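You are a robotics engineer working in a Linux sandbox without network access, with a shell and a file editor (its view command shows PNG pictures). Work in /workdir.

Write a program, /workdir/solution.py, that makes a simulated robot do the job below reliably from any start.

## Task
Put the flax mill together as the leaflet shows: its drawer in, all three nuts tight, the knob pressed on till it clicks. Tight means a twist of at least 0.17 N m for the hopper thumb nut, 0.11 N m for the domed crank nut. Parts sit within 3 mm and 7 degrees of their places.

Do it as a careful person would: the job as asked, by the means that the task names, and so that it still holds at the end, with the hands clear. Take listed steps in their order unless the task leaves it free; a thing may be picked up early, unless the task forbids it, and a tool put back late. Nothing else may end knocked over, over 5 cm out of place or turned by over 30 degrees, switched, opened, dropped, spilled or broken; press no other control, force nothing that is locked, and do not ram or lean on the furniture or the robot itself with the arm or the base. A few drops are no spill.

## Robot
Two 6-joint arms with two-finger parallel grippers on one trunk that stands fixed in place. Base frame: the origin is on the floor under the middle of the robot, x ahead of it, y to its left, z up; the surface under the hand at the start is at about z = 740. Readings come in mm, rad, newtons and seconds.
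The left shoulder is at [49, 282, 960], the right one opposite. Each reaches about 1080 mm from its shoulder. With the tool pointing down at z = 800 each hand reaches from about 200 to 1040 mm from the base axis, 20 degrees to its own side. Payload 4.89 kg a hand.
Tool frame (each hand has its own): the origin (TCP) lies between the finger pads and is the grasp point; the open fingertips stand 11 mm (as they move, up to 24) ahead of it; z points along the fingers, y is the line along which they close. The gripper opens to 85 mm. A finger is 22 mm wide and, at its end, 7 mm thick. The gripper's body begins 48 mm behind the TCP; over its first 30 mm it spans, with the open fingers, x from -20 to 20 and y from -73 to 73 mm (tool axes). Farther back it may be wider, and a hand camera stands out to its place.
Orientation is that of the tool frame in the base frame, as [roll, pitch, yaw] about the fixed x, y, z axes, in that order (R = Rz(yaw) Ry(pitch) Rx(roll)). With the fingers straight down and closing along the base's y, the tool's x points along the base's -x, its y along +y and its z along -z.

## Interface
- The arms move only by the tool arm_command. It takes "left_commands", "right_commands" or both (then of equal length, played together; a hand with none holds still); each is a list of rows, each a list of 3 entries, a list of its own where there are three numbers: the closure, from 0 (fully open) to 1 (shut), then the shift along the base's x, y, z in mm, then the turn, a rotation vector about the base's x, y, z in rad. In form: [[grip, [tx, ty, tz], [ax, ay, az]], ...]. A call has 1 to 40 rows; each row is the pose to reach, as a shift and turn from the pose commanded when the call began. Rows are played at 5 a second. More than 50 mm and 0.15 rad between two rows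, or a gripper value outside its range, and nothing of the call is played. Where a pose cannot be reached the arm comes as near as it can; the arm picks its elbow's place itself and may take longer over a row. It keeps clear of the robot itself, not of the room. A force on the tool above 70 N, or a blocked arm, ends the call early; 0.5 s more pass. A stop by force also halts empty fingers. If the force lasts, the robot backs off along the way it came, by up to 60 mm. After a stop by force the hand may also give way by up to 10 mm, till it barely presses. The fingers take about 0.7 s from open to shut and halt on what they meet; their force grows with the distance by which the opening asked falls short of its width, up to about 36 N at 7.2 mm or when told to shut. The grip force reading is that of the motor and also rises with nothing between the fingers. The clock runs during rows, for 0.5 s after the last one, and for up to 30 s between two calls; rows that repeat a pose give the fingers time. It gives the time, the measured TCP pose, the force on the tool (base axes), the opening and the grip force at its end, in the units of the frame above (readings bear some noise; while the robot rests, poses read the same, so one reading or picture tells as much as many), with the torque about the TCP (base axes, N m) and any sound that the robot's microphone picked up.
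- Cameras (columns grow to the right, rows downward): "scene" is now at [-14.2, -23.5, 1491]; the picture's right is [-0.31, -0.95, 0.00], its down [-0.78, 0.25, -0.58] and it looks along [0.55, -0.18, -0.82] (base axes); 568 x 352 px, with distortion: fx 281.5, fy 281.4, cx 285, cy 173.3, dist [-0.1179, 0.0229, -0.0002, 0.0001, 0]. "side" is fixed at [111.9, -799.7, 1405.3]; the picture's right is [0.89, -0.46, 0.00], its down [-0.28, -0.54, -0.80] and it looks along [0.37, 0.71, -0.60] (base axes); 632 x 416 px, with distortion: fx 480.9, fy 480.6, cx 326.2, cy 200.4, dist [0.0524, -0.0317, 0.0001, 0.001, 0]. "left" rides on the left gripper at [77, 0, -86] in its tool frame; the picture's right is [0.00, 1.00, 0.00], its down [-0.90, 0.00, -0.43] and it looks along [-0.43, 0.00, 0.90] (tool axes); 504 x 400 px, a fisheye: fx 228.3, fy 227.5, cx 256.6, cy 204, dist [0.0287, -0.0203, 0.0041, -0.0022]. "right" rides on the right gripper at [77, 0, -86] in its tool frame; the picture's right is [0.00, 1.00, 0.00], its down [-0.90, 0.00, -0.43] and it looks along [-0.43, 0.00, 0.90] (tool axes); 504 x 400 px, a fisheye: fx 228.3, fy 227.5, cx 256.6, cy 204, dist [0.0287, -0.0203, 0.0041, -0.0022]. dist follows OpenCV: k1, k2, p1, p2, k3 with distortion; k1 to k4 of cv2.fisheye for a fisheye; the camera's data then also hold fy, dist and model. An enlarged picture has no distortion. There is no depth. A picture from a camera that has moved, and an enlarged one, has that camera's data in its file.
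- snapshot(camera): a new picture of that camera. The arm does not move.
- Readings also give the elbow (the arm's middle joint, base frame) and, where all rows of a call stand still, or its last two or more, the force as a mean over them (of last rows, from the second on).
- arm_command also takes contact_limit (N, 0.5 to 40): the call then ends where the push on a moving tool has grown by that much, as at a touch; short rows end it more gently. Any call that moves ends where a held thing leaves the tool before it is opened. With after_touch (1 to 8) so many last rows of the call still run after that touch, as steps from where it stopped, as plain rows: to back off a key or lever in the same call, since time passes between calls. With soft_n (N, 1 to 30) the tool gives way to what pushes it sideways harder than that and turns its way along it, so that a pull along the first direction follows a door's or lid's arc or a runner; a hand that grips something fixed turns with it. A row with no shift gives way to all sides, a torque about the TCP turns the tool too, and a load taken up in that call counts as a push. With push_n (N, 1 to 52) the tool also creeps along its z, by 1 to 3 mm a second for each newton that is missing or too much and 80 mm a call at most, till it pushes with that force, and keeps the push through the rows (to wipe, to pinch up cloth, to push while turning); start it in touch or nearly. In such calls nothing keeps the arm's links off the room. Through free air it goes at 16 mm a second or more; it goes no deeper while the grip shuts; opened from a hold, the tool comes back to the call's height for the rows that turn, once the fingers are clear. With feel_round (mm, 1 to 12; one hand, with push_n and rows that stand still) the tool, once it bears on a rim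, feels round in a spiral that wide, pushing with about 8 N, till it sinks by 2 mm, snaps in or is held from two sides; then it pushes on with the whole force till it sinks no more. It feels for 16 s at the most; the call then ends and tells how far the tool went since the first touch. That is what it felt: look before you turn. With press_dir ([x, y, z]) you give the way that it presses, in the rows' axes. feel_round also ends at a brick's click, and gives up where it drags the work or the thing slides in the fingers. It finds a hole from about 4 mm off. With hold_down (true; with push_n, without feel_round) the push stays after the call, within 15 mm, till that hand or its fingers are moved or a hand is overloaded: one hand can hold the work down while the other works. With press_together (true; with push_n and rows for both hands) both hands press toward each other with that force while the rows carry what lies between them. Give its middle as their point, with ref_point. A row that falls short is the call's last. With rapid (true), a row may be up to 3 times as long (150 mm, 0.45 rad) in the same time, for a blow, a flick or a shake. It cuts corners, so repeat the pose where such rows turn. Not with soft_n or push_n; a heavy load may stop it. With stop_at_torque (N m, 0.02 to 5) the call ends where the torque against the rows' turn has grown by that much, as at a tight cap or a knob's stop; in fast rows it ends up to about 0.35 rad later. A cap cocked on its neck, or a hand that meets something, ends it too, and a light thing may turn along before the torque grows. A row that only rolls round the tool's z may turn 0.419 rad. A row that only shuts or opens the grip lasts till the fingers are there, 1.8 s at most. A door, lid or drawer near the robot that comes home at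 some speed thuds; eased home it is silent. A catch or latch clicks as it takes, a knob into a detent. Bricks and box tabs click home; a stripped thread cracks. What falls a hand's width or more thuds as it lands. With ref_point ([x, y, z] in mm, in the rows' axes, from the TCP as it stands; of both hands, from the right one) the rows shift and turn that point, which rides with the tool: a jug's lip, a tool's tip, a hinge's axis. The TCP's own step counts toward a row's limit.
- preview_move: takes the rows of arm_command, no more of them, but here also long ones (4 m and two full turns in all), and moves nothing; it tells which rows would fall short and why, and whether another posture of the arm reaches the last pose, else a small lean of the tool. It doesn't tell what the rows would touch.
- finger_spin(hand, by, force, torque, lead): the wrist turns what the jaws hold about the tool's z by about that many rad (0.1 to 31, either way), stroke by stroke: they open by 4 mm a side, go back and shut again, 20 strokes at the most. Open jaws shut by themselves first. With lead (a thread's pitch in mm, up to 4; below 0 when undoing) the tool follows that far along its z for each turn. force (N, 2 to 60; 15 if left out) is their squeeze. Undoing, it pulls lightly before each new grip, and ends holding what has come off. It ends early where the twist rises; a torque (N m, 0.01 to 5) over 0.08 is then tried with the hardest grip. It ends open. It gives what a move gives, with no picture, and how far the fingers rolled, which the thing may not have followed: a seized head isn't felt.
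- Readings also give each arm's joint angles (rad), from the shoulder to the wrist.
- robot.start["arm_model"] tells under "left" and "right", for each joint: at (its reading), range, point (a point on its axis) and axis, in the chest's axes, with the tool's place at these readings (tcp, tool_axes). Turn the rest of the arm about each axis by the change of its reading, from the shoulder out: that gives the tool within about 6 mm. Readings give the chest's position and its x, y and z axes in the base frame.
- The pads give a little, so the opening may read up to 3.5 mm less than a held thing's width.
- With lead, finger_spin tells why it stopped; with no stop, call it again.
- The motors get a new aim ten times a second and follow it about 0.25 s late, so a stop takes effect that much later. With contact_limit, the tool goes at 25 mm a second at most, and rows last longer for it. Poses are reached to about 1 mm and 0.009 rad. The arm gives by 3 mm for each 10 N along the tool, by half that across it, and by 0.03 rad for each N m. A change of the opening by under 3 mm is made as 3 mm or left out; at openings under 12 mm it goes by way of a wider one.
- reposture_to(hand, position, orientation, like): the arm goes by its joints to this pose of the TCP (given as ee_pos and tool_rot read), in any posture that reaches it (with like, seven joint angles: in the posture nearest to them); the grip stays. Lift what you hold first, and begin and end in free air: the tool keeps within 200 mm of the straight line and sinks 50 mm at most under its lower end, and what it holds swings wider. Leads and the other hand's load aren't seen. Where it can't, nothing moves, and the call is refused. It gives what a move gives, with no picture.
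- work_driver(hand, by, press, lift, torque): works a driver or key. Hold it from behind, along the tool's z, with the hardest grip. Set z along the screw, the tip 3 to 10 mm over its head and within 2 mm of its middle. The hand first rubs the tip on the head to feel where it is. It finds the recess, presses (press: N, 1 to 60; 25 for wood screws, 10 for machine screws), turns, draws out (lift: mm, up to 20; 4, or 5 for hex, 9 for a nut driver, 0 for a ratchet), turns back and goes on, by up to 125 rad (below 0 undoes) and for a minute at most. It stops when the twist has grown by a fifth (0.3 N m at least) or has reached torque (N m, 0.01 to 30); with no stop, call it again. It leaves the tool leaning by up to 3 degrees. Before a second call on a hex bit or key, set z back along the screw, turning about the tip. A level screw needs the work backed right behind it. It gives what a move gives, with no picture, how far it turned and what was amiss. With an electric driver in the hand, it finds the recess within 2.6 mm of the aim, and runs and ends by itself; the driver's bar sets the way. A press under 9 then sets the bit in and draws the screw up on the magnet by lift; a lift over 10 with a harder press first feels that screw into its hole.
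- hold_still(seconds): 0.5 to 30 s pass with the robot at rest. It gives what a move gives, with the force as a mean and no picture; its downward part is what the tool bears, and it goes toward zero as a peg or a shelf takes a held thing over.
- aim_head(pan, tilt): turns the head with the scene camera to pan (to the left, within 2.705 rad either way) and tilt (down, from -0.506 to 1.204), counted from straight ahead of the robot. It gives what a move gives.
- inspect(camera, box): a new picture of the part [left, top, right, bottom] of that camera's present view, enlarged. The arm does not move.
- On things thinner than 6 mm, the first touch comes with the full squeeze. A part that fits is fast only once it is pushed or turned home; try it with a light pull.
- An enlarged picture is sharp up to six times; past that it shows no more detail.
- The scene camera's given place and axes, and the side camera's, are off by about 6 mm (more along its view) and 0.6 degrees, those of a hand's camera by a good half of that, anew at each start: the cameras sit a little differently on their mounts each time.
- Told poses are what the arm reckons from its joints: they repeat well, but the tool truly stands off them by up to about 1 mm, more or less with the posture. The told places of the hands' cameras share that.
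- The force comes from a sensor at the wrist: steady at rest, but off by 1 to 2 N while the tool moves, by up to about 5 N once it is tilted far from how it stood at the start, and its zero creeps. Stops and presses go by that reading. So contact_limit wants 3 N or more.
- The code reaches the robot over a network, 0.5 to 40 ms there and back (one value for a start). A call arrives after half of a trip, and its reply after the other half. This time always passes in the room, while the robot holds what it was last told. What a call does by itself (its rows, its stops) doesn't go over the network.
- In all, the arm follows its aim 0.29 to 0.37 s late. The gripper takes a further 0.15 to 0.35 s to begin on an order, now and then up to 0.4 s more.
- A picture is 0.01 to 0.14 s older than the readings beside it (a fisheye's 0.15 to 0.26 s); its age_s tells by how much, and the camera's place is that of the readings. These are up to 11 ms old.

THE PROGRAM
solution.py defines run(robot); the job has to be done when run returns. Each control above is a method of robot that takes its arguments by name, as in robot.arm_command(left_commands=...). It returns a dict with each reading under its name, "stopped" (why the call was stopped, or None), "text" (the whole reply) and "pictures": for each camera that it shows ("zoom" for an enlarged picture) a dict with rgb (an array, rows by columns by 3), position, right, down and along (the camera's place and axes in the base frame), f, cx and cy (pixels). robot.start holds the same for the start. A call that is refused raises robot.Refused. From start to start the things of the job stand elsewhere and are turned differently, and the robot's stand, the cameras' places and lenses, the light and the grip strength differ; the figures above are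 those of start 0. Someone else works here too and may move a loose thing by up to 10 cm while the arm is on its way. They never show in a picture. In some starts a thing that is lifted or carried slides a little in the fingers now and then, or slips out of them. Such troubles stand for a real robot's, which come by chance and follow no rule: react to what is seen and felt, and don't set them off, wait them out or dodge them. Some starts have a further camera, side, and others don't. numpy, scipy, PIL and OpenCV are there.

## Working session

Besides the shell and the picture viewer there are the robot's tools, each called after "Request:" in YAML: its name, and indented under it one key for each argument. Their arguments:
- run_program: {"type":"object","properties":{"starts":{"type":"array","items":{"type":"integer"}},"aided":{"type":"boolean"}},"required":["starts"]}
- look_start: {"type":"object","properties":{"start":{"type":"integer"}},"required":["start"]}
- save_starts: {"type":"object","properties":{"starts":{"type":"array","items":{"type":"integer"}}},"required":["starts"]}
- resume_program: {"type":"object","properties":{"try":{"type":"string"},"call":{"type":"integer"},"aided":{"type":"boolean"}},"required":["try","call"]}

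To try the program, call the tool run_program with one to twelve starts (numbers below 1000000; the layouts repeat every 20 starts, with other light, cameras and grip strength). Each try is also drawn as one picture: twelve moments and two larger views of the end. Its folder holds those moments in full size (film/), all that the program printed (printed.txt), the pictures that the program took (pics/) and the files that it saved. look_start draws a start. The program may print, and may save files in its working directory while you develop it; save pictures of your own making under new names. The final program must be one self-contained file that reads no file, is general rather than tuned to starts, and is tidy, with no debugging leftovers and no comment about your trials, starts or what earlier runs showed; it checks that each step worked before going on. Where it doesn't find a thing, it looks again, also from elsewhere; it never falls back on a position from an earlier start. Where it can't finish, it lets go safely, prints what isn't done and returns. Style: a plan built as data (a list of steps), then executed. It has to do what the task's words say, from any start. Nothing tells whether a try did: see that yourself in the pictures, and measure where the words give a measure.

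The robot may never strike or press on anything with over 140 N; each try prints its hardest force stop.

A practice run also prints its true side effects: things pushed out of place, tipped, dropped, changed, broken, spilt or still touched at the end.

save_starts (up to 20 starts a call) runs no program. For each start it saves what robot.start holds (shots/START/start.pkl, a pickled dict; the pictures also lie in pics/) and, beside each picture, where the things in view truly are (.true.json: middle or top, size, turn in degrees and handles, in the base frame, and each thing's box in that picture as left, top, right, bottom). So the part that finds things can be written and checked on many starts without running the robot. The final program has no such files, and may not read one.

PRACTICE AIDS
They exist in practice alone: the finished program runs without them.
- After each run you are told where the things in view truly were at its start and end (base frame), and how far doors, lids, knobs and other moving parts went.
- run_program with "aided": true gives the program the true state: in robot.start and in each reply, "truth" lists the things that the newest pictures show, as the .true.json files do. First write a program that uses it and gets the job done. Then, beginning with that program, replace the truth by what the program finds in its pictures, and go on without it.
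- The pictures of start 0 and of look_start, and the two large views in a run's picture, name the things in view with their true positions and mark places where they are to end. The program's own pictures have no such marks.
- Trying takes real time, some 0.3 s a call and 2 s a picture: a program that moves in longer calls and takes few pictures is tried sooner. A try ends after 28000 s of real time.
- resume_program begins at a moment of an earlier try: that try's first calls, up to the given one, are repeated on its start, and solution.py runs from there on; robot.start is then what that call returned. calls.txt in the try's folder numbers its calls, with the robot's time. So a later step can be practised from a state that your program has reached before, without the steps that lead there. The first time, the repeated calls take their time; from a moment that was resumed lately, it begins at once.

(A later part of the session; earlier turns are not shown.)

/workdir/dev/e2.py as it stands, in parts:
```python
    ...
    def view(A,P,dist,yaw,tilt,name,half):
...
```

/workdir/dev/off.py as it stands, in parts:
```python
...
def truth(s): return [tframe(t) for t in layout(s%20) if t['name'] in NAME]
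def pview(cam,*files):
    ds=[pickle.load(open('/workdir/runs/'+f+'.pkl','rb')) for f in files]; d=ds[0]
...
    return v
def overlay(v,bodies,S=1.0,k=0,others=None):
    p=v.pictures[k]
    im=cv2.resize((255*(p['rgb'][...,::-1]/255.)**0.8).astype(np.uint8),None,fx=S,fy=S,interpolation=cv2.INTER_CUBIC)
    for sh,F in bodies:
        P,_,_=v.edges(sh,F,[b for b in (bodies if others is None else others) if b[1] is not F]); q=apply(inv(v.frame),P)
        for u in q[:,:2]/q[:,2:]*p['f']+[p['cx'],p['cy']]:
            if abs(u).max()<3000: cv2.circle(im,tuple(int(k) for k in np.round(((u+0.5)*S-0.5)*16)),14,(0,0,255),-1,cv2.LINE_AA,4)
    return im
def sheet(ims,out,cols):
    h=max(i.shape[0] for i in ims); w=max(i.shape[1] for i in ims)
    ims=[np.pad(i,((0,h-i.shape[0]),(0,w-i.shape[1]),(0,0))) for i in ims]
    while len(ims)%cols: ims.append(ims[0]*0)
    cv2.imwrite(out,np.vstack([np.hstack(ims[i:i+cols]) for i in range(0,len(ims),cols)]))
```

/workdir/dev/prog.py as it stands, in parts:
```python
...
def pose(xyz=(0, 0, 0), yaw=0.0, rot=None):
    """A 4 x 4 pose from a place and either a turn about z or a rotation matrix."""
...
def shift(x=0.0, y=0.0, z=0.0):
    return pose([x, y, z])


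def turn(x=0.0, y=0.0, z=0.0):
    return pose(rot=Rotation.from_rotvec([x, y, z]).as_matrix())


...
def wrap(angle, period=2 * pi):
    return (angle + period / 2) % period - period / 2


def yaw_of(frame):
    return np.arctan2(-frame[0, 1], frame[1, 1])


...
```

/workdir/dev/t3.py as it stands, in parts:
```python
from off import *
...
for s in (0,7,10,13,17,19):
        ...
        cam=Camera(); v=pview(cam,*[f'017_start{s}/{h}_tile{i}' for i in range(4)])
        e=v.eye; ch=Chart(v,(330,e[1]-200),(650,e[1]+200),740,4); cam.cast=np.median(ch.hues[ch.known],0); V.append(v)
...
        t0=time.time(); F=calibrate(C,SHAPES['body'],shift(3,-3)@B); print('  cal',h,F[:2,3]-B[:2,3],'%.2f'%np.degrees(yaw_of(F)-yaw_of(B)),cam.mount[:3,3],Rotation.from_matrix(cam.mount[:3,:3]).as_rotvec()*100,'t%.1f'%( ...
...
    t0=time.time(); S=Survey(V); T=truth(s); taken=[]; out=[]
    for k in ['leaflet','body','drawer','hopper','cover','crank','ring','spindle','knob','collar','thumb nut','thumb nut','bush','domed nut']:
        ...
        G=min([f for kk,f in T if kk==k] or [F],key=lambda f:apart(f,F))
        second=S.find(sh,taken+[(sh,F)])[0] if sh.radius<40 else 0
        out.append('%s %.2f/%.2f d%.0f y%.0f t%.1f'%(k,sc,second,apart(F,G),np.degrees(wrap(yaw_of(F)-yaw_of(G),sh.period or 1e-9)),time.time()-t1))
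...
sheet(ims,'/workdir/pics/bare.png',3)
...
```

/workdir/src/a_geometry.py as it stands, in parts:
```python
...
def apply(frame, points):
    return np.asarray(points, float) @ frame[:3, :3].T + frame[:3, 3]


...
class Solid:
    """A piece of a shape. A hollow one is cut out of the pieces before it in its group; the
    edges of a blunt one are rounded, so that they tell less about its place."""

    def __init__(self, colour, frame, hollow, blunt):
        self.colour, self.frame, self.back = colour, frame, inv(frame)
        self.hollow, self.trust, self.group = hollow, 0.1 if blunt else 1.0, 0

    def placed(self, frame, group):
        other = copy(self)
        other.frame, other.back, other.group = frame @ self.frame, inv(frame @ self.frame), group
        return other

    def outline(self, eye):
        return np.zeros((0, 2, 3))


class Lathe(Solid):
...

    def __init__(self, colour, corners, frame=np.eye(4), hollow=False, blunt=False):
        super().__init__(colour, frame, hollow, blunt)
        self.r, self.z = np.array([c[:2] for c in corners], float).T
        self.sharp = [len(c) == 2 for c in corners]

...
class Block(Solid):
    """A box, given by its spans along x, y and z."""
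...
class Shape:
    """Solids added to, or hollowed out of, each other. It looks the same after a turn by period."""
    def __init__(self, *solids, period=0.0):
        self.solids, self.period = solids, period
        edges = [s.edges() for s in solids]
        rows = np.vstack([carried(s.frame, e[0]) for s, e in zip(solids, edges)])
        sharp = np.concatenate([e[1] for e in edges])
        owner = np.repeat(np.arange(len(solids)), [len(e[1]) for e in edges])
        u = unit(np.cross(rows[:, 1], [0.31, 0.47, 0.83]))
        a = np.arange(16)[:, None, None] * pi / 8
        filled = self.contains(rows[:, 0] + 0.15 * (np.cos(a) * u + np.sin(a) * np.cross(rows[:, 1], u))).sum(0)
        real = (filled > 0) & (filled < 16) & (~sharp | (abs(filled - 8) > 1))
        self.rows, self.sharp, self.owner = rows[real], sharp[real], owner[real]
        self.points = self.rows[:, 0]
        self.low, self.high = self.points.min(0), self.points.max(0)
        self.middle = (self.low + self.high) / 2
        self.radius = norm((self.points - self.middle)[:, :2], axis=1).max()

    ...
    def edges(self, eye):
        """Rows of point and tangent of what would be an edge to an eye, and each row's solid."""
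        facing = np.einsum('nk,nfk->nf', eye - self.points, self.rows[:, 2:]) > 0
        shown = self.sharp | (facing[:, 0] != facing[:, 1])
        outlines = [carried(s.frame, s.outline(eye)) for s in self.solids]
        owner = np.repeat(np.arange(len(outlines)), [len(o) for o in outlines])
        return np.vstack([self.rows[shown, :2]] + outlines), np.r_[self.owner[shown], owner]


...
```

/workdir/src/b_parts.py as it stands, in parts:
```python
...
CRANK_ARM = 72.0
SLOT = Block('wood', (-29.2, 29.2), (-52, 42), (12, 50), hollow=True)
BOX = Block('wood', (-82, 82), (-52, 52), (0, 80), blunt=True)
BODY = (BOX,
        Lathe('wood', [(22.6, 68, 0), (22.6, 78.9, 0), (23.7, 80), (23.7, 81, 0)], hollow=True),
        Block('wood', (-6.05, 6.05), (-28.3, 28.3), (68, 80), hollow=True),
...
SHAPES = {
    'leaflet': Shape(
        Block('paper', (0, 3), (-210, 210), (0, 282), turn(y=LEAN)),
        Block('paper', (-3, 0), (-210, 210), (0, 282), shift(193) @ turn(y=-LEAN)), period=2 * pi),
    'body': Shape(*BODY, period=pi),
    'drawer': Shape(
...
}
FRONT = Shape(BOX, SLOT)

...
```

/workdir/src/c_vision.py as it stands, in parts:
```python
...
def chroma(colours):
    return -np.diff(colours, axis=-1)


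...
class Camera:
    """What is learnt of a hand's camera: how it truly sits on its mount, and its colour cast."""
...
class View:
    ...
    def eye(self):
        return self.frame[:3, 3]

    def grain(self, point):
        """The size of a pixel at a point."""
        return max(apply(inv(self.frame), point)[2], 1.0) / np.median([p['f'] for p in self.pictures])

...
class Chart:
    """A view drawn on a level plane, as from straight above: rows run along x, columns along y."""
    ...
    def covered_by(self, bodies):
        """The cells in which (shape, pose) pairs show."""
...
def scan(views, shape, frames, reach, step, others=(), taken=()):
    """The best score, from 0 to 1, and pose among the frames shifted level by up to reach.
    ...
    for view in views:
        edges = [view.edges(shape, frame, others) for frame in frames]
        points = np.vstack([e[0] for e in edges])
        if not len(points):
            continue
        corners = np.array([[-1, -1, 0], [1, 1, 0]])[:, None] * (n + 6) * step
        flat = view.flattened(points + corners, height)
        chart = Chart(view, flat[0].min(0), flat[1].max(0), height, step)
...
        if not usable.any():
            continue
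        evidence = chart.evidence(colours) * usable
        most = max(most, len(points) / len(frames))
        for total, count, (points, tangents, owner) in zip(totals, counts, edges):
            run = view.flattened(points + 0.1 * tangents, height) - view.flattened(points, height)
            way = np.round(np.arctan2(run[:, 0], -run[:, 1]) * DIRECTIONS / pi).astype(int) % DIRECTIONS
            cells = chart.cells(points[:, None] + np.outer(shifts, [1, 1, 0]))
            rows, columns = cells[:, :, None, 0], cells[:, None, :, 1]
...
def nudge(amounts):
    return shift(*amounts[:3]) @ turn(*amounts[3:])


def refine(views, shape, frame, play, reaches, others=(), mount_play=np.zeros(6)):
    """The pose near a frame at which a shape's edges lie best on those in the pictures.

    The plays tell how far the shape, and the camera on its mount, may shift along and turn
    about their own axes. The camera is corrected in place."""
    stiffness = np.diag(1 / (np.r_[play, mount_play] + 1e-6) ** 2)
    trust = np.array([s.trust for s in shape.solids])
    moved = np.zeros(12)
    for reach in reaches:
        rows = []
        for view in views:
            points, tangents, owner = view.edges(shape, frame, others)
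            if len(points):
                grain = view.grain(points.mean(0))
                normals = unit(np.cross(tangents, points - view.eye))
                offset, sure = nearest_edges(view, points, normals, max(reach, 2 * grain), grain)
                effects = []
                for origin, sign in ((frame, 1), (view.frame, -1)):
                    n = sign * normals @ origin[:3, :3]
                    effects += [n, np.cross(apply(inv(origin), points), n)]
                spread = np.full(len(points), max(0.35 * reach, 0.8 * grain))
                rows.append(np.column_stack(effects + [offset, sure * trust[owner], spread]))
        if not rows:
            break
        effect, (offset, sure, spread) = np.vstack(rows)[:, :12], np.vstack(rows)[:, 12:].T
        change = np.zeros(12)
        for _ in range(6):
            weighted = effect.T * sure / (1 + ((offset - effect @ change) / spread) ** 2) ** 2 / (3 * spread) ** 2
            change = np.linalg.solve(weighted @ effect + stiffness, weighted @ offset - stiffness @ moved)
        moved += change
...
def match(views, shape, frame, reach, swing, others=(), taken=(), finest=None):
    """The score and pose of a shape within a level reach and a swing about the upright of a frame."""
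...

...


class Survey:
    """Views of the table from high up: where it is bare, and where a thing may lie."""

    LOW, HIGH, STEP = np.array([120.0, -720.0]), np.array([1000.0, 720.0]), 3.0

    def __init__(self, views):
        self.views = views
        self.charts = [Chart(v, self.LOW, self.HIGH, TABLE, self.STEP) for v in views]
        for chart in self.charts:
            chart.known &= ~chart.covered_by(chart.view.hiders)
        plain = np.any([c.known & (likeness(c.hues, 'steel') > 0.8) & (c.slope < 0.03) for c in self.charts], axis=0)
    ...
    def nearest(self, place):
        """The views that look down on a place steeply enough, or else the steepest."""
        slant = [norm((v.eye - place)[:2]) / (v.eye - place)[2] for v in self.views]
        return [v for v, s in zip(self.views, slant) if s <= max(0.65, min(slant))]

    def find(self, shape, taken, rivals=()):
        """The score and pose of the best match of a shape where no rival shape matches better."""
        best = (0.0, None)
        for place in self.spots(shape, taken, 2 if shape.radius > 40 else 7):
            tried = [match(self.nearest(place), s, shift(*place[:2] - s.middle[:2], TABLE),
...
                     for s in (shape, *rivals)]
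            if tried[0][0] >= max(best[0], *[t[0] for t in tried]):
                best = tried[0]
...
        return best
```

```bash
cd /workdir/src && python3 - <<'EOF'
s=open('c_vision.py').read()
s=s.replace('''

class Survey:''','''

def calibrate(views, shape, frame):
    """Corrects the mount of the views' camera on a shape that stands on the table; gives its pose."""
    seeming = [match([v], shape, frame, 14, 0.06, finest=0.8)[1] for v in views]
    terms = np.vstack([np.c_[np.eye(2), -v.frame[:2, :3]] for v in views])
    answer = np.linalg.lstsq(terms, np.concatenate([f[:2, 3] for f in seeming]), rcond=0.05)[0]
    views[0].camera.mount = views[0].camera.mount @ shift(*answer[2:])
    frame = pose([*answer[:2], TABLE], rot=seeming[0][:3, :3])
    return refine(views, shape, frame, (5, 5, 0, 0, 0, 0.05), (2.5, 2, 1.5, 1, 0.8, 0.6, 0.5, 0.4),
                  mount_play=(4, 4, 4, 0.01, 0.01, 0.01))


class Survey:''')
s=s.replace("""        usable = chart.known & ~chart.covered_by(taken)
""","""        usable = chart.known & ~chart.covered_by([*taken, *view.hiders] if taken else [])
""")
s=s.replace("""            tried = [match(self.nearest(place), s, shift(*place[:2] - s.middle[:2], TABLE),
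                           8 + 0.4 * max(s.radius, s.high[2] / 2), pi, taken=taken) for s in (shape, *rivals)]
            if tried[0][0] >= max(best[0], *[t[0] for t in tried]):
                best = tried[0]
        return best
""","""            tried = [match(self.nearest(place), s, shift(*place[:2] - s.middle[:2], TABLE),
                           8 + 0.4 * max(s.radius, s.high[2] / 2), pi * (s.radius > 40), taken=taken)
                     for s in (shape, *rivals)]
            if tried[0][0] >= max(best[0], *[t[0] for t in tried]):
                best = tried[0]
        if best[0] and shape.radius <= 40:
            best = match(self.nearest(best[1][:3, 3]), shape, best[1], 2, pi, taken=taken)
        return best
""")
open('c_vision.py','w').write(s)
EOF
cd /workdir/dev && python3 - <<'EOF'
s=open('t3.py').read()
s=s.replace("V.append(v)\n","""V.append(v)
        C=[pview(cam,f'017_start{s}/{h}_cal{i}') for i in range(3)]; B=[f for k,f in truth(s) if k=='body'][0]
        t0=time.time(); F=calibrate(C,SHAPES['body'],shift(3,-3)@B); print('  cal',h,F[:2,3]-B[:2,3],'%.2f'%np.degrees(yaw_of(F)-yaw_of(B)),cam.mount[:3,3],Rotation.from_matrix(cam.mount[:3,:3]).as_rotvec()*100,'t%.1f'%(time.time()-t0),[round(scan([c],SHAPES['body'],[F],0,0.5)[0],2) for c in C])
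        if s==17: cal+=[overlay(c,[(SHAPES['body'],F)],1.2) for c in C]
""").replace("ims=[]","ims=[];cal=[]").replace("if k!='leaflet' else 0","if sh.radius<40 else 0")+"sheet(cal,'/workdir/pics/cal.png',3)\n"
open('t3.py','w').write(s)
EOF
time python3 t3.py
```

```text
  cal left [ 0.66 -0.  ] 0.37 [1.09 0.31 2.59] [ 0.98  0.08 -0.02] t0.7 [0.45, 0.44, 0.41]
  cal right [-0.62 -0.5 ] 0.12 [-0.68  2.13 -0.6 ] [ 0.58 -0.14 -0.11] t0.6 [0.46, 0.46, 0.42]
0 leaflet 0.23/0.00 d0 y0 t1.0 | body 0.48/0.00 d3 y-0 t1.8 | drawer 0.40/0.00 d1 y1 t2.8 | hopper 0.46/0.00 d1 y-0 t1.4 | cover 0.54/0.00 d4 y0 t0.1 | crank 0.40/0.00 d3 y-0 t0.7 | ring 0.41/0.28 d3 y-31 t0.5 | spindle 0.38/0.26 d1 y17 t0.4 | knob 0.53/0.00 d5 y-0 t0.0 | collar 0.39/0.32 d4 y-0 t0.2 | thumb nut 0.63/0.54 d4 y0 t0.2 | thumb nut 0.54/0.40 d148 y0 t0.2 | bush NONE | domed nut 0.45/0.37 d4 y-0 t0.1
  cal left [-0.85  0.05] 0.31 [ 2.64 -2.19  2.68] [-0.56 -0.41 -0.26] t0.6 [0.44, 0.43, 0.4]
  cal right [0.13 0.43] 0.44 [-2.92  2.95  3.98] [0.78 0.07 0.14] t0.6 [0.46, 0.42, 0.4]
7 leaflet 0.29/0.00 d11 y6 t1.0 | body 0.43/0.00 d2 y0 t2.6 | drawer 0.41/0.00 d1 y-0 t2.6 | hopper 0.50/0.00 d1 y-1 t0.7 | cover 0.59/0.00 d3 y0 t0.0 | crank 0.35/0.00 d3 y-1 t0.6 | ring 0.42/0.25 d2 y31 t0.6 | spindle 0.41/0.18 d2 y-3 t0.5 | knob 0.59/0.00 d2 y0 t0.1 | collar 0.54/0.33 d2 y0 t0.2 | thumb nut 0.58/0.58 d2 y0 t0.2 | thumb nut 0.58/0.44 d3 y-0 t0.1 | bush 0.53/0.36 d3 y-0 t0.1 | domed nut 0.47/0.00 d2 y-0 t0.1
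  cal left [ 0.18 -1.39] -0.08 [-4.22 -0.33  5.16] [0.24 0.42 0.36] t0.6 [0.44, 0.43, 0.41]
  cal right [-0.92 -0.79] 0.39 [ 2.38 -5.1   3.51] [ 0.68 -0.3  -0.37] t0.6 [0.45, 0.43, 0.42]
10 leaflet 0.30/0.00 d1 y0 t1.0 | body 0.31/0.00 d2 y0 t2.3 | drawer 0.40/0.00 d1 y-0 t2.4 | hopper 0.46/0.00 d1 y1 t1.8 | cover 0.56/0.00 d5 y0 t0.0 | crank 0.34/0.00 d6 y-0 t1.2 | ring 0.33/0.28 d6 y-84 t0.5 | spindle 0.37/0.34 d2 y28 t0.3 | knob 0.50/0.00 d6 y-0 t0.0 | collar 0.64/0.32 d4 y0 t0.2 | thumb nut 0.59/0.46 d4 y0 t0.2 | thumb nut 0.39/0.46 d1 y0 t0.1 | bush 0.55/0.38 d5 y0 t0.1 | domed nut 0.55/0.00 d3 y0 t0.0
  cal left [0.72 0.79] 0.06 [-2.04 -0.33  2.47] [0.29 0.44 0.37] t0.5 [0.44, 0.43, 0.43]
  cal right [0.11 0.  ] -0.28 [ 0.34  3.   -3.14] [ 0.57 -0.3  -0.24] t0.5 [0.42, 0.42, 0.41]
13 leaflet 0.27/0.00 d3 y-0 t0.8 | body 0.34/0.00 d1 y-1 t2.3 | drawer 0.43/0.00 d3 y1 t3.8 | hopper 0.47/0.00 d1 y-1 t1.3 | cover 0.46/0.00 d2 y-0 t0.1 | crank 0.38/0.00 d3 y1 t0.7 | ring 0.41/0.31 d2 y-26 t0.5 | spindle 0.32/0.21 d3 y-43 t0.4 | knob 0.58/0.00 d1 y0 t0.0 | collar 0.58/0.27 d2 y-0 t0.2 | thumb nut 0.57/0.52 d2 y-0 t0.2 | thumb nut 0.52/0.38 d2 y-0 t0.1 | bush 0.41/0.41 d2 y0 t0.1 | domed nut 0.45/0.00 d1 y-0 t0.1
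  cal left [-0.95 -1.06] -0.44 [-1.95 -0.23  5.95] [-0.61 -0.24 -0.24] t0.6 [0.42, 0.41, 0.38]
  cal right [-0.6  -0.27] 0.00 [-3.02 -0.   -2.9 ] [-0.13  0.17 -0.  ] t0.6 [0.43, 0.43, 0.41]
17 leaflet 0.38/0.00 d1 y-0 t1.0 | body 0.43/0.00 d3 y-0 t2.7 | drawer 0.37/0.00 d2 y-0 t2.8 | hopper 0.45/0.00 d2 y0 t2.1 | cover 0.60/0.00 d2 y0 t0.0 | crank 0.34/0.00 d4 y-1 t1.4 | ring 0.44/0.23 d3 y61 t0.5 | spindle 0.33/0.16 d4 y-7 t0.4 | knob 0.54/0.00 d2 y-0 t0.0 | collar 0.46/0.31 d3 y0 t0.2 | thumb nut 0.60/0.59 d2 y-0 t0.2 | thumb nut 0.59/0.42 d2 y-0 t0.1 | bush 0.49/0.39 d1 y-0 t0.1 | domed nut 0.47/0.00 d3 y-0 t0.1
  cal left [0.64 0.23] -0.34 [ 0.38 -2.94  2.7 ] [-0.07  0.19  0.17] t0.6 [0.45, 0.44, 0.43]
  cal right [-0.17  0.18] -0.84 [0.7  2.16 0.58] [-0.1   0.04  0.11] t0.6 [0.31, 0.28, 0.23]
19 leaflet 0.40/0.00 d7 y1 t1.0 | body 0.42/0.00 d2 y0 t1.7 | drawer 0.37/0.00 d3 y-0 t2.6 | hopper 0.45/0.00 d2 y-0 t2.0 | cover 0.56/0.00 d5 y-0 t0.1 | crank 0.25/0.00 d2 y0 t1.3 | ring 0.39/0.28 d1 y-40 t0.6 | spindle 0.28/0.34 d2 y-39 t0.5 | knob 0.40/0.00 d3 y0 t0.0 | collar 0.60/0.29 d2 y0 t0.2 | thumb nut 0.59/0.58 d4 y-0 t0.2 | thumb nut 0.58/0.55 d2 y0 t0.2 | bush 0.57/0.24 d4 y0 t0.1 | domed nut 0.38/0.00 d3 y-0 t0.1
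real	1m12.236s
user	1m12.088s
sys	0m0.350s
```

View /workdir/pics/cal.png

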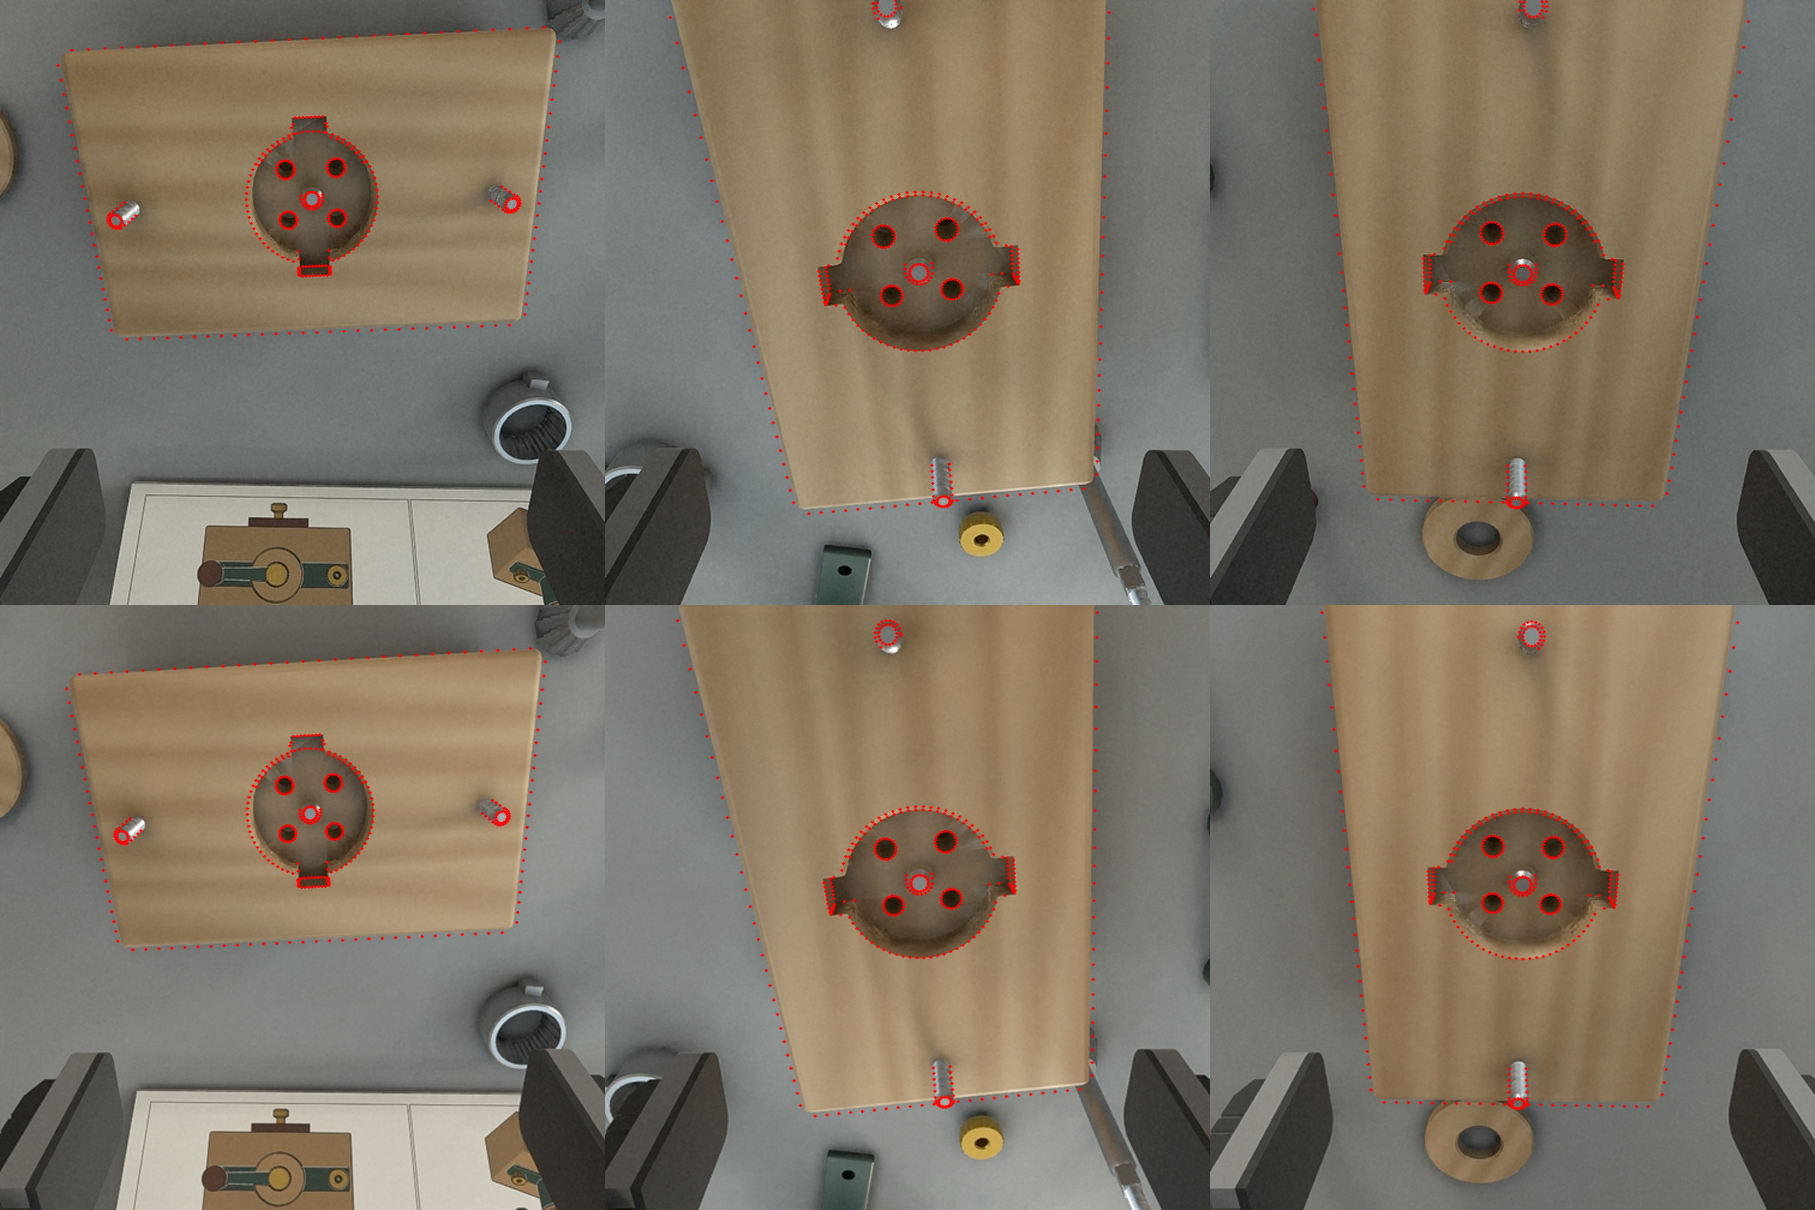

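```bash
cd /workdir/src && python3 - <<'EOF'
s=open('a_geometry.py').read()
s=s.replace("A hollow one is cut out of the pieces before it in its group; the\n    edges of a blunt one are rounded, so that they tell less about its place.","A hollow one is cut out of the pieces before it in its group.\n    Trust is how well its edges mark its place in a picture: rounded ones do so poorly.")
s=s.replace("hollow, blunt):","hollow, trust):").replace("hollow=False, blunt=False","hollow=False, trust=1.0").replace("hollow, blunt)","hollow, trust)").replace("0.1 if blunt else 1.0","trust")
s=s.replace("""        self.rows, self.sharp, self.owner = rows[real], sharp[real], owner[real]
""","""        self.rows, self.sharp, self.owner = rows[real], sharp[real], owner[real]
        self.trust = np.array([s.trust for s in solids])
""")
s=s.replace("shown = self.sharp | (facing[:, 0] != facing[:, 1])","shown = (self.sharp | (facing[:, 0] != facing[:, 1])) & (self.trust[self.owner] > 0)")
open('a_geometry.py','w').write(s)
s=open('b_parts.py').read()
s=s.replace("""SLOT = Block('wood', (-29.2, 29.2), (-52, 42), (12, 50), hollow=True)
BOX = Block('wood', (-82, 82), (-52, 52), (0, 80), blunt=True)
BODY = (BOX,
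""","""BODY = (Block('wood', (-82, 82), (-52, 52), (0, 77.5), trust=0.1),
        Block('wood', (-79.5, 79.5), (-49.5, 49.5), (70, 80), trust=0),
""").replace("blunt=True","trust=0.2").replace("FRONT = Shape(BOX, SLOT)","SLOT = Shape(Block('wood', (-29.2, 29.2), (-52.3, -52), (12, 50)))")
open('b_parts.py','w').write(s)
s=open('c_vision.py').read()
s=s.replace("    trust = np.array([s.trust for s in shape.solids])\n","").replace("sure * trust[owner]","sure * shape.trust[owner]")
a=s.index("def calibrate"); b=s.index("class Survey")
s=s[:a]+'''def calibrate(views, shape, frame):
    """Corrects the mount of the views' camera on a shape that stands on the table; gives its pose."""
    camera, terms, seeming = views[0].camera, [], []
    for view in views:
        seeming.append(match([view], shape, frame, 16, 0.06, finest=1.0)[1])
        top = apply(frame, [0, 0, shape.high[2]]) - view.eye
        axes, level = view.frame[:3, :3], np.c_[np.eye(2), -top[:2] / top[2]]
        terms.append(np.c_[20 * np.eye(2), -4 * level @ axes, -0.008 * level @ np.cross(axes.T, top).T])
    terms, offsets = np.vstack(terms), np.concatenate([(f - frame)[:2, 3] for f in seeming])
    answer = np.linalg.solve(terms.T @ terms + np.eye(8), terms.T @ offsets)
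    camera.mount = camera.mount @ nudge(np.r_[4 * answer[2:5], 0.008 * answer[5:]])
    frame = pose(frame[:3, 3] + np.r_[20 * answer[:2], 0], rot=seeming[0][:3, :3])
    return refine(views, shape, frame, (5, 5, 0, 0, 0, 0.05), (2.5, 2, 1.5, 1.5, 1, 1, 0.8, 0.6, 0.5, 0.4),
                  mount_play=(4, 4, 4, 0.01, 0.01, 0.01))


'''+s[b:]
open('c_vision.py','w').write(s)
EOF
cd /workdir/dev && cat > t4.py <<'EOF'
from off import *
for s in (0,7,10,13,17,19):
    for h in ('left','right'):
        cam=Camera(); v=pview(cam,*[f'017_start{s}/{h}_tile{i}' for i in range(4)])
        e=v.eye; ch=Chart(v,(330,e[1]-200),(650,e[1]+200),740,4); cam.cast=np.median(ch.hues[ch.known],0)
        C=[pview(cam,f'017_start{s}/{h}_cal{i}') for i in range(3)]; B=[f for k,f in truth(s) if k=='body'][0]
        F=calibrate(C+[v],SHAPES['body'],shift(3,-3)@B)
        E=[]
        for k,G in truth(s):
            if k in('leaflet',) or abs(G[1,3]-e[1])>290: continue
            sc,M=match([v],SHAPES[k],G,8,0.03,finest=0.7); E.append((M-G)[:2,3])
        E=np.array(E)
        print(s,h,F[:2,3]-B[:2,3],'%.2f'%np.degrees(yaw_of(F)-yaw_of(B)),cam.mount[:3,3],Rotation.from_matrix(cam.mount[:3,:3]).as_rotvec()*100,[round(scan([c],SHAPES['body'],[F],0,0.6)[0],2) for c in C],'err',np.median(E,0),E.std(0))
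EOF
python3 t4.py; ls ../runs/004_start3/*.pkl | xargs -n1 basename | tr '\n' ' '; for r in 006 007 008 009 010 011 012 014 015 016; do echo; echo $r; ls ../runs/${r}_start3/*.pkl | xargs -n1 basename | sed 's/.pkl//' | tr '\n' ' '; done; grep -n "R\.\|H=" e3.py | head -5
```

```text
0 left [ 0.66 -0.01] 0.44 [1.01 0.33 2.58] [ 0.99  0.14 -0.11] [0.52, 0.53, 0.49] err [ 0.   -0.48] [0.32 0.93]
0 right [-0.6  -0.46] -0.35 [-0.63  1.18 -0.55] [ 0.08 -0.29  0.71] [0.49, 0.52, 0.48] err [-1.5  0. ] [1.4  0.73]
7 left [-0.85  0.03] 0.49 [ 2.59 -2.27  2.63] [-0.6  -0.34 -0.58] [0.53, 0.51, 0.48] err [-0.9  0. ] [0.47 0.59]
7 right [0.13 0.41] 0.04 [-2.03  2.78  3.91] [ 0.69 -0.51  0.68] [0.55, 0.52, 0.49] err [-0.7   1.53] [1.03 0.72]
10 left [ 0.19 -1.4 ] 0.20 [-4.45 -0.44  5.12] [ 0.17  0.62 -0.09] [0.51, 0.51, 0.49] err [-0.35 -0.8 ] [0.87 0.74]
10 right [-0.92 -0.74] -0.25 [ 2.   -5.59  3.35] [ 0.38 -0.22  0.84] [0.48, 0.52, 0.49] err [-2.1  0. ] [0.87 1.28]
13 left [0.72 0.77] -0.03 [-1.39 -0.3   2.5 ] [0.31 0.07 0.48] [0.48, 0.49, 0.49] err [0.35 0.7 ] [0.45 0.48]
13 right [0.11 0.01] -0.37 [ 0.28  2.88 -3.12] [ 0.51 -0.29 -0.15] [0.47, 0.5, 0.49] err [-1.02  0.7 ] [0.77 0.89]
17 left [-0.95 -1.06] -0.28 [-2.13 -0.28  5.87] [-0.64 -0.1  -0.47] [0.53, 0.52, 0.48] err [-1.4  -0.79] [0.35 0.65]
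17 right [-0.59 -0.23] -0.35 [-3.43 -0.47 -3.02] [-0.37  0.28  0.75] [0.51, 0.52, 0.49] err [-0.7  0. ] [0.4  0.59]
19 left [0.63 0.22] -0.29 [ 0.58 -2.44  2.73] [0.21 0.1  0.05] [0.49, 0.49, 0.49] err [1.02 0.73] [0.38 0.69]
19 right [-0.08 -0.12] -0.35 [ 2.57 -1.14  9.59] [-0.35 -1.08  0.03] [0.49, 0.48, 0.5] err [ 0.  -5.6] [0.57 0.93]
body_a.pkl body_b.pkl body_c.pkl body_d.pkl body_e.pkl body_f.pkl body_g.pkl burr_ring_a.pkl burr_ring_b.pkl burr_ring_c.pkl cal0.pkl cal1.pkl cal2.pkl cal3.pkl cal4.pkl cal5.pkl cal6.pkl cal7.pkl crank_knob_a.pkl crank_knob_b.pkl crank_knob_c.pkl domed_crank_nut_a.pkl domed_crank_nut_b.pkl domed_crank_nut_c.pkl drw_a.pkl drw_b.pkl drw_c.pkl drw_d.pkl flanged_bush_a.pkl flanged_bush_b.pkl flanged_bush_c.pkl hop_a.pkl hop_b.pkl hop_c.pkl hop_d.pkl hopper_thumb_nut_a.pkl hopper_thumb_nut_b.pkl hopper_thumb_nut_c.pkl mill_crank_a.pkl mill_crank_b.pkl mill_crank_c.pkl spacer_collar_a.pkl spacer_collar_b.pkl spacer_collar_c.pkl spin_a.pkl spin_b.pkl spin_c.pkl spin_d.pkl 
006
d_after d_front d_grip d_home d_in d_push 
007
hop_after hop_down hop_grip hop_hover hop_pre ring_after ring_down ring_grip ring_hover ring_pre spin_after spin_down spin_grip spin_hover spin_pre 
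008
nut_down nut_grip nut_hover nut_spin1 nut_spin3 nut_spin6 
009
s0 s1 s2 s3 s4 
010
a b c 
011
bush_after bush_down bush_grip bush_hover collar_after collar_down collar_grip collar_hover cover_after cover_down cover_grip cover_hover crank_after crank_down crank_grip crank_hover dome_down dome_grip dome_hover 
012
s0 s1 s2 s3 s4 s5 s6 s7 s8 s9 t0 t1 t2 
014
end l0 l1 s2 s5 s7 t 
015
end knob_after knob_down knob_grip knob_hover knob_pressed swung 
016
a b c d e 8:    R.move(P,Rm); err(R,P,Rm,'arrive')
9:    robot.hold_still(seconds=0.5); R.take(robot.hold_still(seconds=0.5)); err(R,P,Rm,'rest')
11:        R.sync(); R.move(P,Rm); err(R,P,Rm,'corr')
13:        P=P+d; R.move(R.cp+d); err(R,P,Rm,str(d))
15:        R.move([480,-470,772],Rm,grip=g,hold=4)
```

```bash
cd /workdir/src && python3 - <<'EOF'
s=open('c_vision.py').read()
s=s.replace("""    camera, terms, seeming = views[0].camera, [], []
    for view in views:
        seeming.append(match([view], shape, frame, 16, 0.06, finest=1.0)[1])
""","""    camera, terms, seeming = views[0].camera, [], []
    low = min(views, key=lambda v: v.eye[2])
    rise = max(range(-12, 13, 4), key=lambda z: match([low], shape, shift(z=z) @ frame, 18, 0.05, finest=1.0)[0])
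    camera.mount = camera.mount @ shift(*-rise * low.frame[2, :3])
    for view in views:
        seeming.append(match([view], shape, frame, 18, 0.05, finest=1.0)[1])
""").replace("mount_play=(4, 4, 4, 0.01, 0.01, 0.01)","mount_play=(4, 4, 5, 0.01, 0.01, 0.01)")
open('c_vision.py','w').write(s)
EOF
cd /workdir/dev && cat > t5.py <<'EOF'
from off import *
T=truth(3); cam=Camera()
def V(n,run='004'):
    return pview(cam,f'{run}_start3/'+n)
v=V('crank_knob_a'); c=np.log(v.pictures[0]['rgb'].astype(np.float32)+12); cam.cast=np.median(chroma(c).reshape(-1,2),0); print(cam.cast)
B=[f for k,f in T if k=='body'][0]
F=calibrate([V('body_'+i) for i in 'abcdefg'],SHAPES['body'],B); print(F[:3,3],np.degrees(yaw_of(F)),cam.mount[:3,3],Rotation.from_matrix(cam.mount[:3,:3]).as_rotvec()*100)
pickle.dump((cam.mount,cam.cast,F),open('cam3R.pkl','wb'))
for i in 'abcdefg':
    v=V('body_'+i); print(i,v.eye-B[:3,3],[round(match([v],SLOT,G,0.5,0,[(SHAPES['body'],G)],finest=0.5)[0],2) for G in (F,F@turn(z=pi))])
ims=[]
br=['thumb nut','bush','domed nut']
for k,ns in {'ring':['burr_ring_'+i for i in 'abc'],'knob':['crank_knob_'+i for i in 'abc'],'domed nut':['domed_crank_nut_'+i for i in 'abc'],'bush':['flanged_bush_'+i for i in 'abc'],'thumb nut':['hopper_thumb_nut_'+i for i in 'abc'],
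  'crank':['mill_crank_'+i for i in 'abc'],'collar':['spacer_collar_'+i for i in 'abc'],'spindle':['spin_'+i for i in 'abcd'],'hopper':['hop_'+i for i in 'abcd'],'drawer':['drw_'+i for i in 'abcd'],'cover':['cal0','cal3','cal6']}.items():
    for n in ns:
        v=V(n); sh=SHAPES[k]; G=min([f for kk,f in T if kk==k],key=lambda f:norm(f[:2,3]-v.d['p'][:2]))
        t0=time.time(); sc,M=match([v],sh,shift(5,-4)@G@turn(z=0.1),15,pi if sh.radius<40 else 0.2)
        R=refine([v],sh,M,(2,2,0,0,0,0.1*bool(sh.period)),(0.8,0.5,0.4,0.3))
        print('%-20s g%.2f sc %.2f'%(n,v.grain(G[:3,3]),sc),(M-G)[:2,3],(R-G)[:2,3],'yaw %.1f %.1f'%tuple(np.degrees(wrap(yaw_of(X)-yaw_of(G),sh.period or 1e-9)) for X in (M,R)),'t%.1f'%(time.time()-t0),[round(match([v],SHAPES[r],G,8,0)[0],2) for r in br] if k in br else '')
        if n[-1] in 'a0' or n=='spin_b': ims.append(overlay(v,[(sh,R)],0.9))
sheet(ims,'/workdir/pics/close.png',4)
EOF
python3 t5.py
```

```text
Traceback (most recent call last):
  File "/workdir/dev/t5.py", line 5, in <module>
    v=V('crank_knob_a'); c=np.log(v.pictures[0]['rgb'].astype(np.float32)+12); cam.cast=np.median(chroma(c).reshape(-1,2),0); print(cam.cast)
  File "/workdir/dev/t5.py", line 4, in V
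    return pview(cam,f'{run}_start3/'+n)
  File "/workdir/dev/off.py", line 17, in pview
    v=View(cam,[d['pic'] for d in ds],[(fingers(round(d['open'])),pose(d['p'],rot=d['R']))]); v.d=d
                                                      ~^^^^^^^^
KeyError: 'open'
```

View /workdir/pics/close.png

```text
The path /workdir/pics/close.png does not exist. Please provide a valid path.
```

```bash
cd /workdir/dev && sed -i "s/round(d\['open'\])/round(d.get('open',85))/" off.py && python3 t5.py
```

```text
[-0.01  0.  ]
[584.36 -64.49 740.  ] -97.56061166305778 [-1.8   2.78 -5.43] [ 0.23 -0.07  0.45]
a [  3.05  -1.39 333.35] [0.0, 0.0]
b [  4.81  -0.8  234.72] [0.0, 0.0]
c [-65.86 -58.6  230.67] [0.0, 0.0]
d [-115.19 -155.66  193.73] [0.0, 0.0]
e [-297.02    5.9   194.82] [0.5, 0.0]
f [-265.12 -111.07  181.33] [0.51, 0.0]
g [-108.78 -173.38  275.87] [0.38, 0.0]
burr_ring_a          g0.16 sc 0.55 [1.21 0.74] [1.3  0.75] yaw 0.3 0.2 t0.3 
burr_ring_b          g0.16 sc 0.55 [1.05 0.74] [1.13 0.87] yaw -0.3 -0.3 t0.4 
burr_ring_c          g0.17 sc 0.00 [-11.78 -20.78] [-11.78 -20.78] yaw -88.1 -88.1 t0.4 
crank_knob_a         g0.12 sc 0.55 [0.66 1.27] [0.66 1.13] yaw 0.0 0.0 t0.0 
crank_knob_b         g0.11 sc 0.58 [-0.27  1.13] [-0.29  1.18] yaw 0.0 0.0 t0.0 
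crank_knob_c         g0.14 sc 0.41 [-2.1  -0.85] [-1.99 -0.83] yaw 0.0 0.0 t0.0 
domed_crank_nut_a    g0.10 sc 0.43 [0.42 0.58] [0.32 0.54] yaw -0.0 -0.0 t0.0 [0.21, 0.21, 0.42]
domed_crank_nut_b    g0.10 sc 0.48 [1.58 0.67] [1.51 0.68] yaw -0.0 -0.0 t0.0 [0.23, 0.27, 0.46]
domed_crank_nut_c    g0.16 sc 0.00 [-10.5 -19.5] [-10.5 -19.5] yaw -0.0 -0.0 t0.0 [0.0, 0.0, 0.0]
flanged_bush_a       g0.10 sc 0.54 [0.67 1.08] [0.76 1.12] yaw -0.0 -0.0 t0.0 [0.33, 0.53, 0.51]
flanged_bush_b       g0.10 sc 0.53 [-0.08  1.33] [-0.11  1.24] yaw -0.0 -0.0 t0.0 [0.33, 0.54, 0.32]
flanged_bush_c       g0.16 sc 0.00 [-10.5 -19.5] [-10.5 -19.5] yaw -0.0 -0.0 t0.0 [0.0, 0.0, 0.0]
hopper_thumb_nut_a   g0.10 sc 0.51 [0.42 1.33] [0.38 1.29] yaw -0.0 -0.0 t0.0 [0.5, 0.26, 0.27]
hopper_thumb_nut_b   g0.10 sc 0.53 [0.33 1.33] [0.34 1.36] yaw -0.0 -0.0 t0.0 [0.54, 0.27, 0.28]
hopper_thumb_nut_c   g0.11 sc 0.00 [-10.5 -19.5] [-10.5 -19.5] yaw 0.0 0.0 t0.0 [0.0, 0.0, 0.0]
mill_crank_a         g0.25 sc 0.50 [0.36 0.16] [ 0.31 -0.01] yaw -0.6 -0.5 t0.1 
mill_crank_b         g0.25 sc 0.49 [-0.41  0.16] [-0.33  0.15] yaw -0.6 -0.5 t0.1 
mill_crank_c         g0.23 sc 0.24 [0.62 0.4 ] [0.57 0.52] yaw -0.1 -0.1 t0.1 
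spacer_collar_a      g0.10 sc 0.55 [0.95 0.42] [0.94 0.35] yaw -0.0 -0.0 t0.0 
spacer_collar_b      g0.10 sc 0.54 [1.31 0.67] [1.36 0.58] yaw -0.0 -0.0 t0.0 
spacer_collar_c      g0.14 sc 0.54 [0.95 0.05] [0.95 0.12] yaw -0.0 -0.0 t0.0 
spin_a               g0.13 sc 0.39 [0.23 1.16] [0.09 1.07] yaw -2.8 -3.8 t0.4 
spin_b               g0.15 sc 0.29 [-0.56  0.77] [-0.54  0.62] yaw -0.5 -0.6 t0.3 
spin_c               g0.31 sc 0.47 [-0.16  1.14] [-0.11  1.07] yaw 3.3 2.4 t0.4 
spin_d               g0.15 sc 0.41 [-0.16 -0.18] [-0.11  0.27] yaw 9.3 9.3 t0.4 
hop_a                g0.42 sc 0.51 [0.48 1.87] [0.62 1.65] yaw 0.5 0.1 t0.1 
hop_b                g0.19 sc 0.34 [0.48 1.62] [0.43 1.58] yaw -0.0 0.1 t0.2 
hop_c                g0.39 sc 0.50 [0.96 1.87] [0.93 1.89] yaw -0.1 0.1 t0.2 
hop_d                g0.20 sc 0.45 [0.12 1.06] [-0.01  1.03] yaw -0.1 -0.0 t0.2 
drw_a                g0.35 sc 0.40 [0.49 2.12] [0.46 2.05] yaw -0.6 -0.3 t0.2 
drw_b                g0.34 sc 0.42 [1.28 1.38] [0.84 1.46] yaw -1.1 -0.6 t0.2 
drw_c                g0.37 sc 0.43 [0.16 0.94] [0.19 1.13] yaw -0.6 -0.4 t0.2 
drw_d                g0.33 sc 0.33 [0.08 0.96] [0.18 1.07] yaw -1.1 -1.3 t0.2 
cal0                 g0.17 sc 0.50 [0.86 1.8 ] [0.99 1.78] yaw -0.0 -0.0 t0.1 
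cal3                 g0.17 sc 0.52 [0.86 0.64] [0.79 0.52] yaw -0.0 -0.0 t0.1 
cal6                 g0.17 sc 0.51 [1.69 0.64] [1.48 0.61] yaw -0.0 -0.0 t0.1 
```

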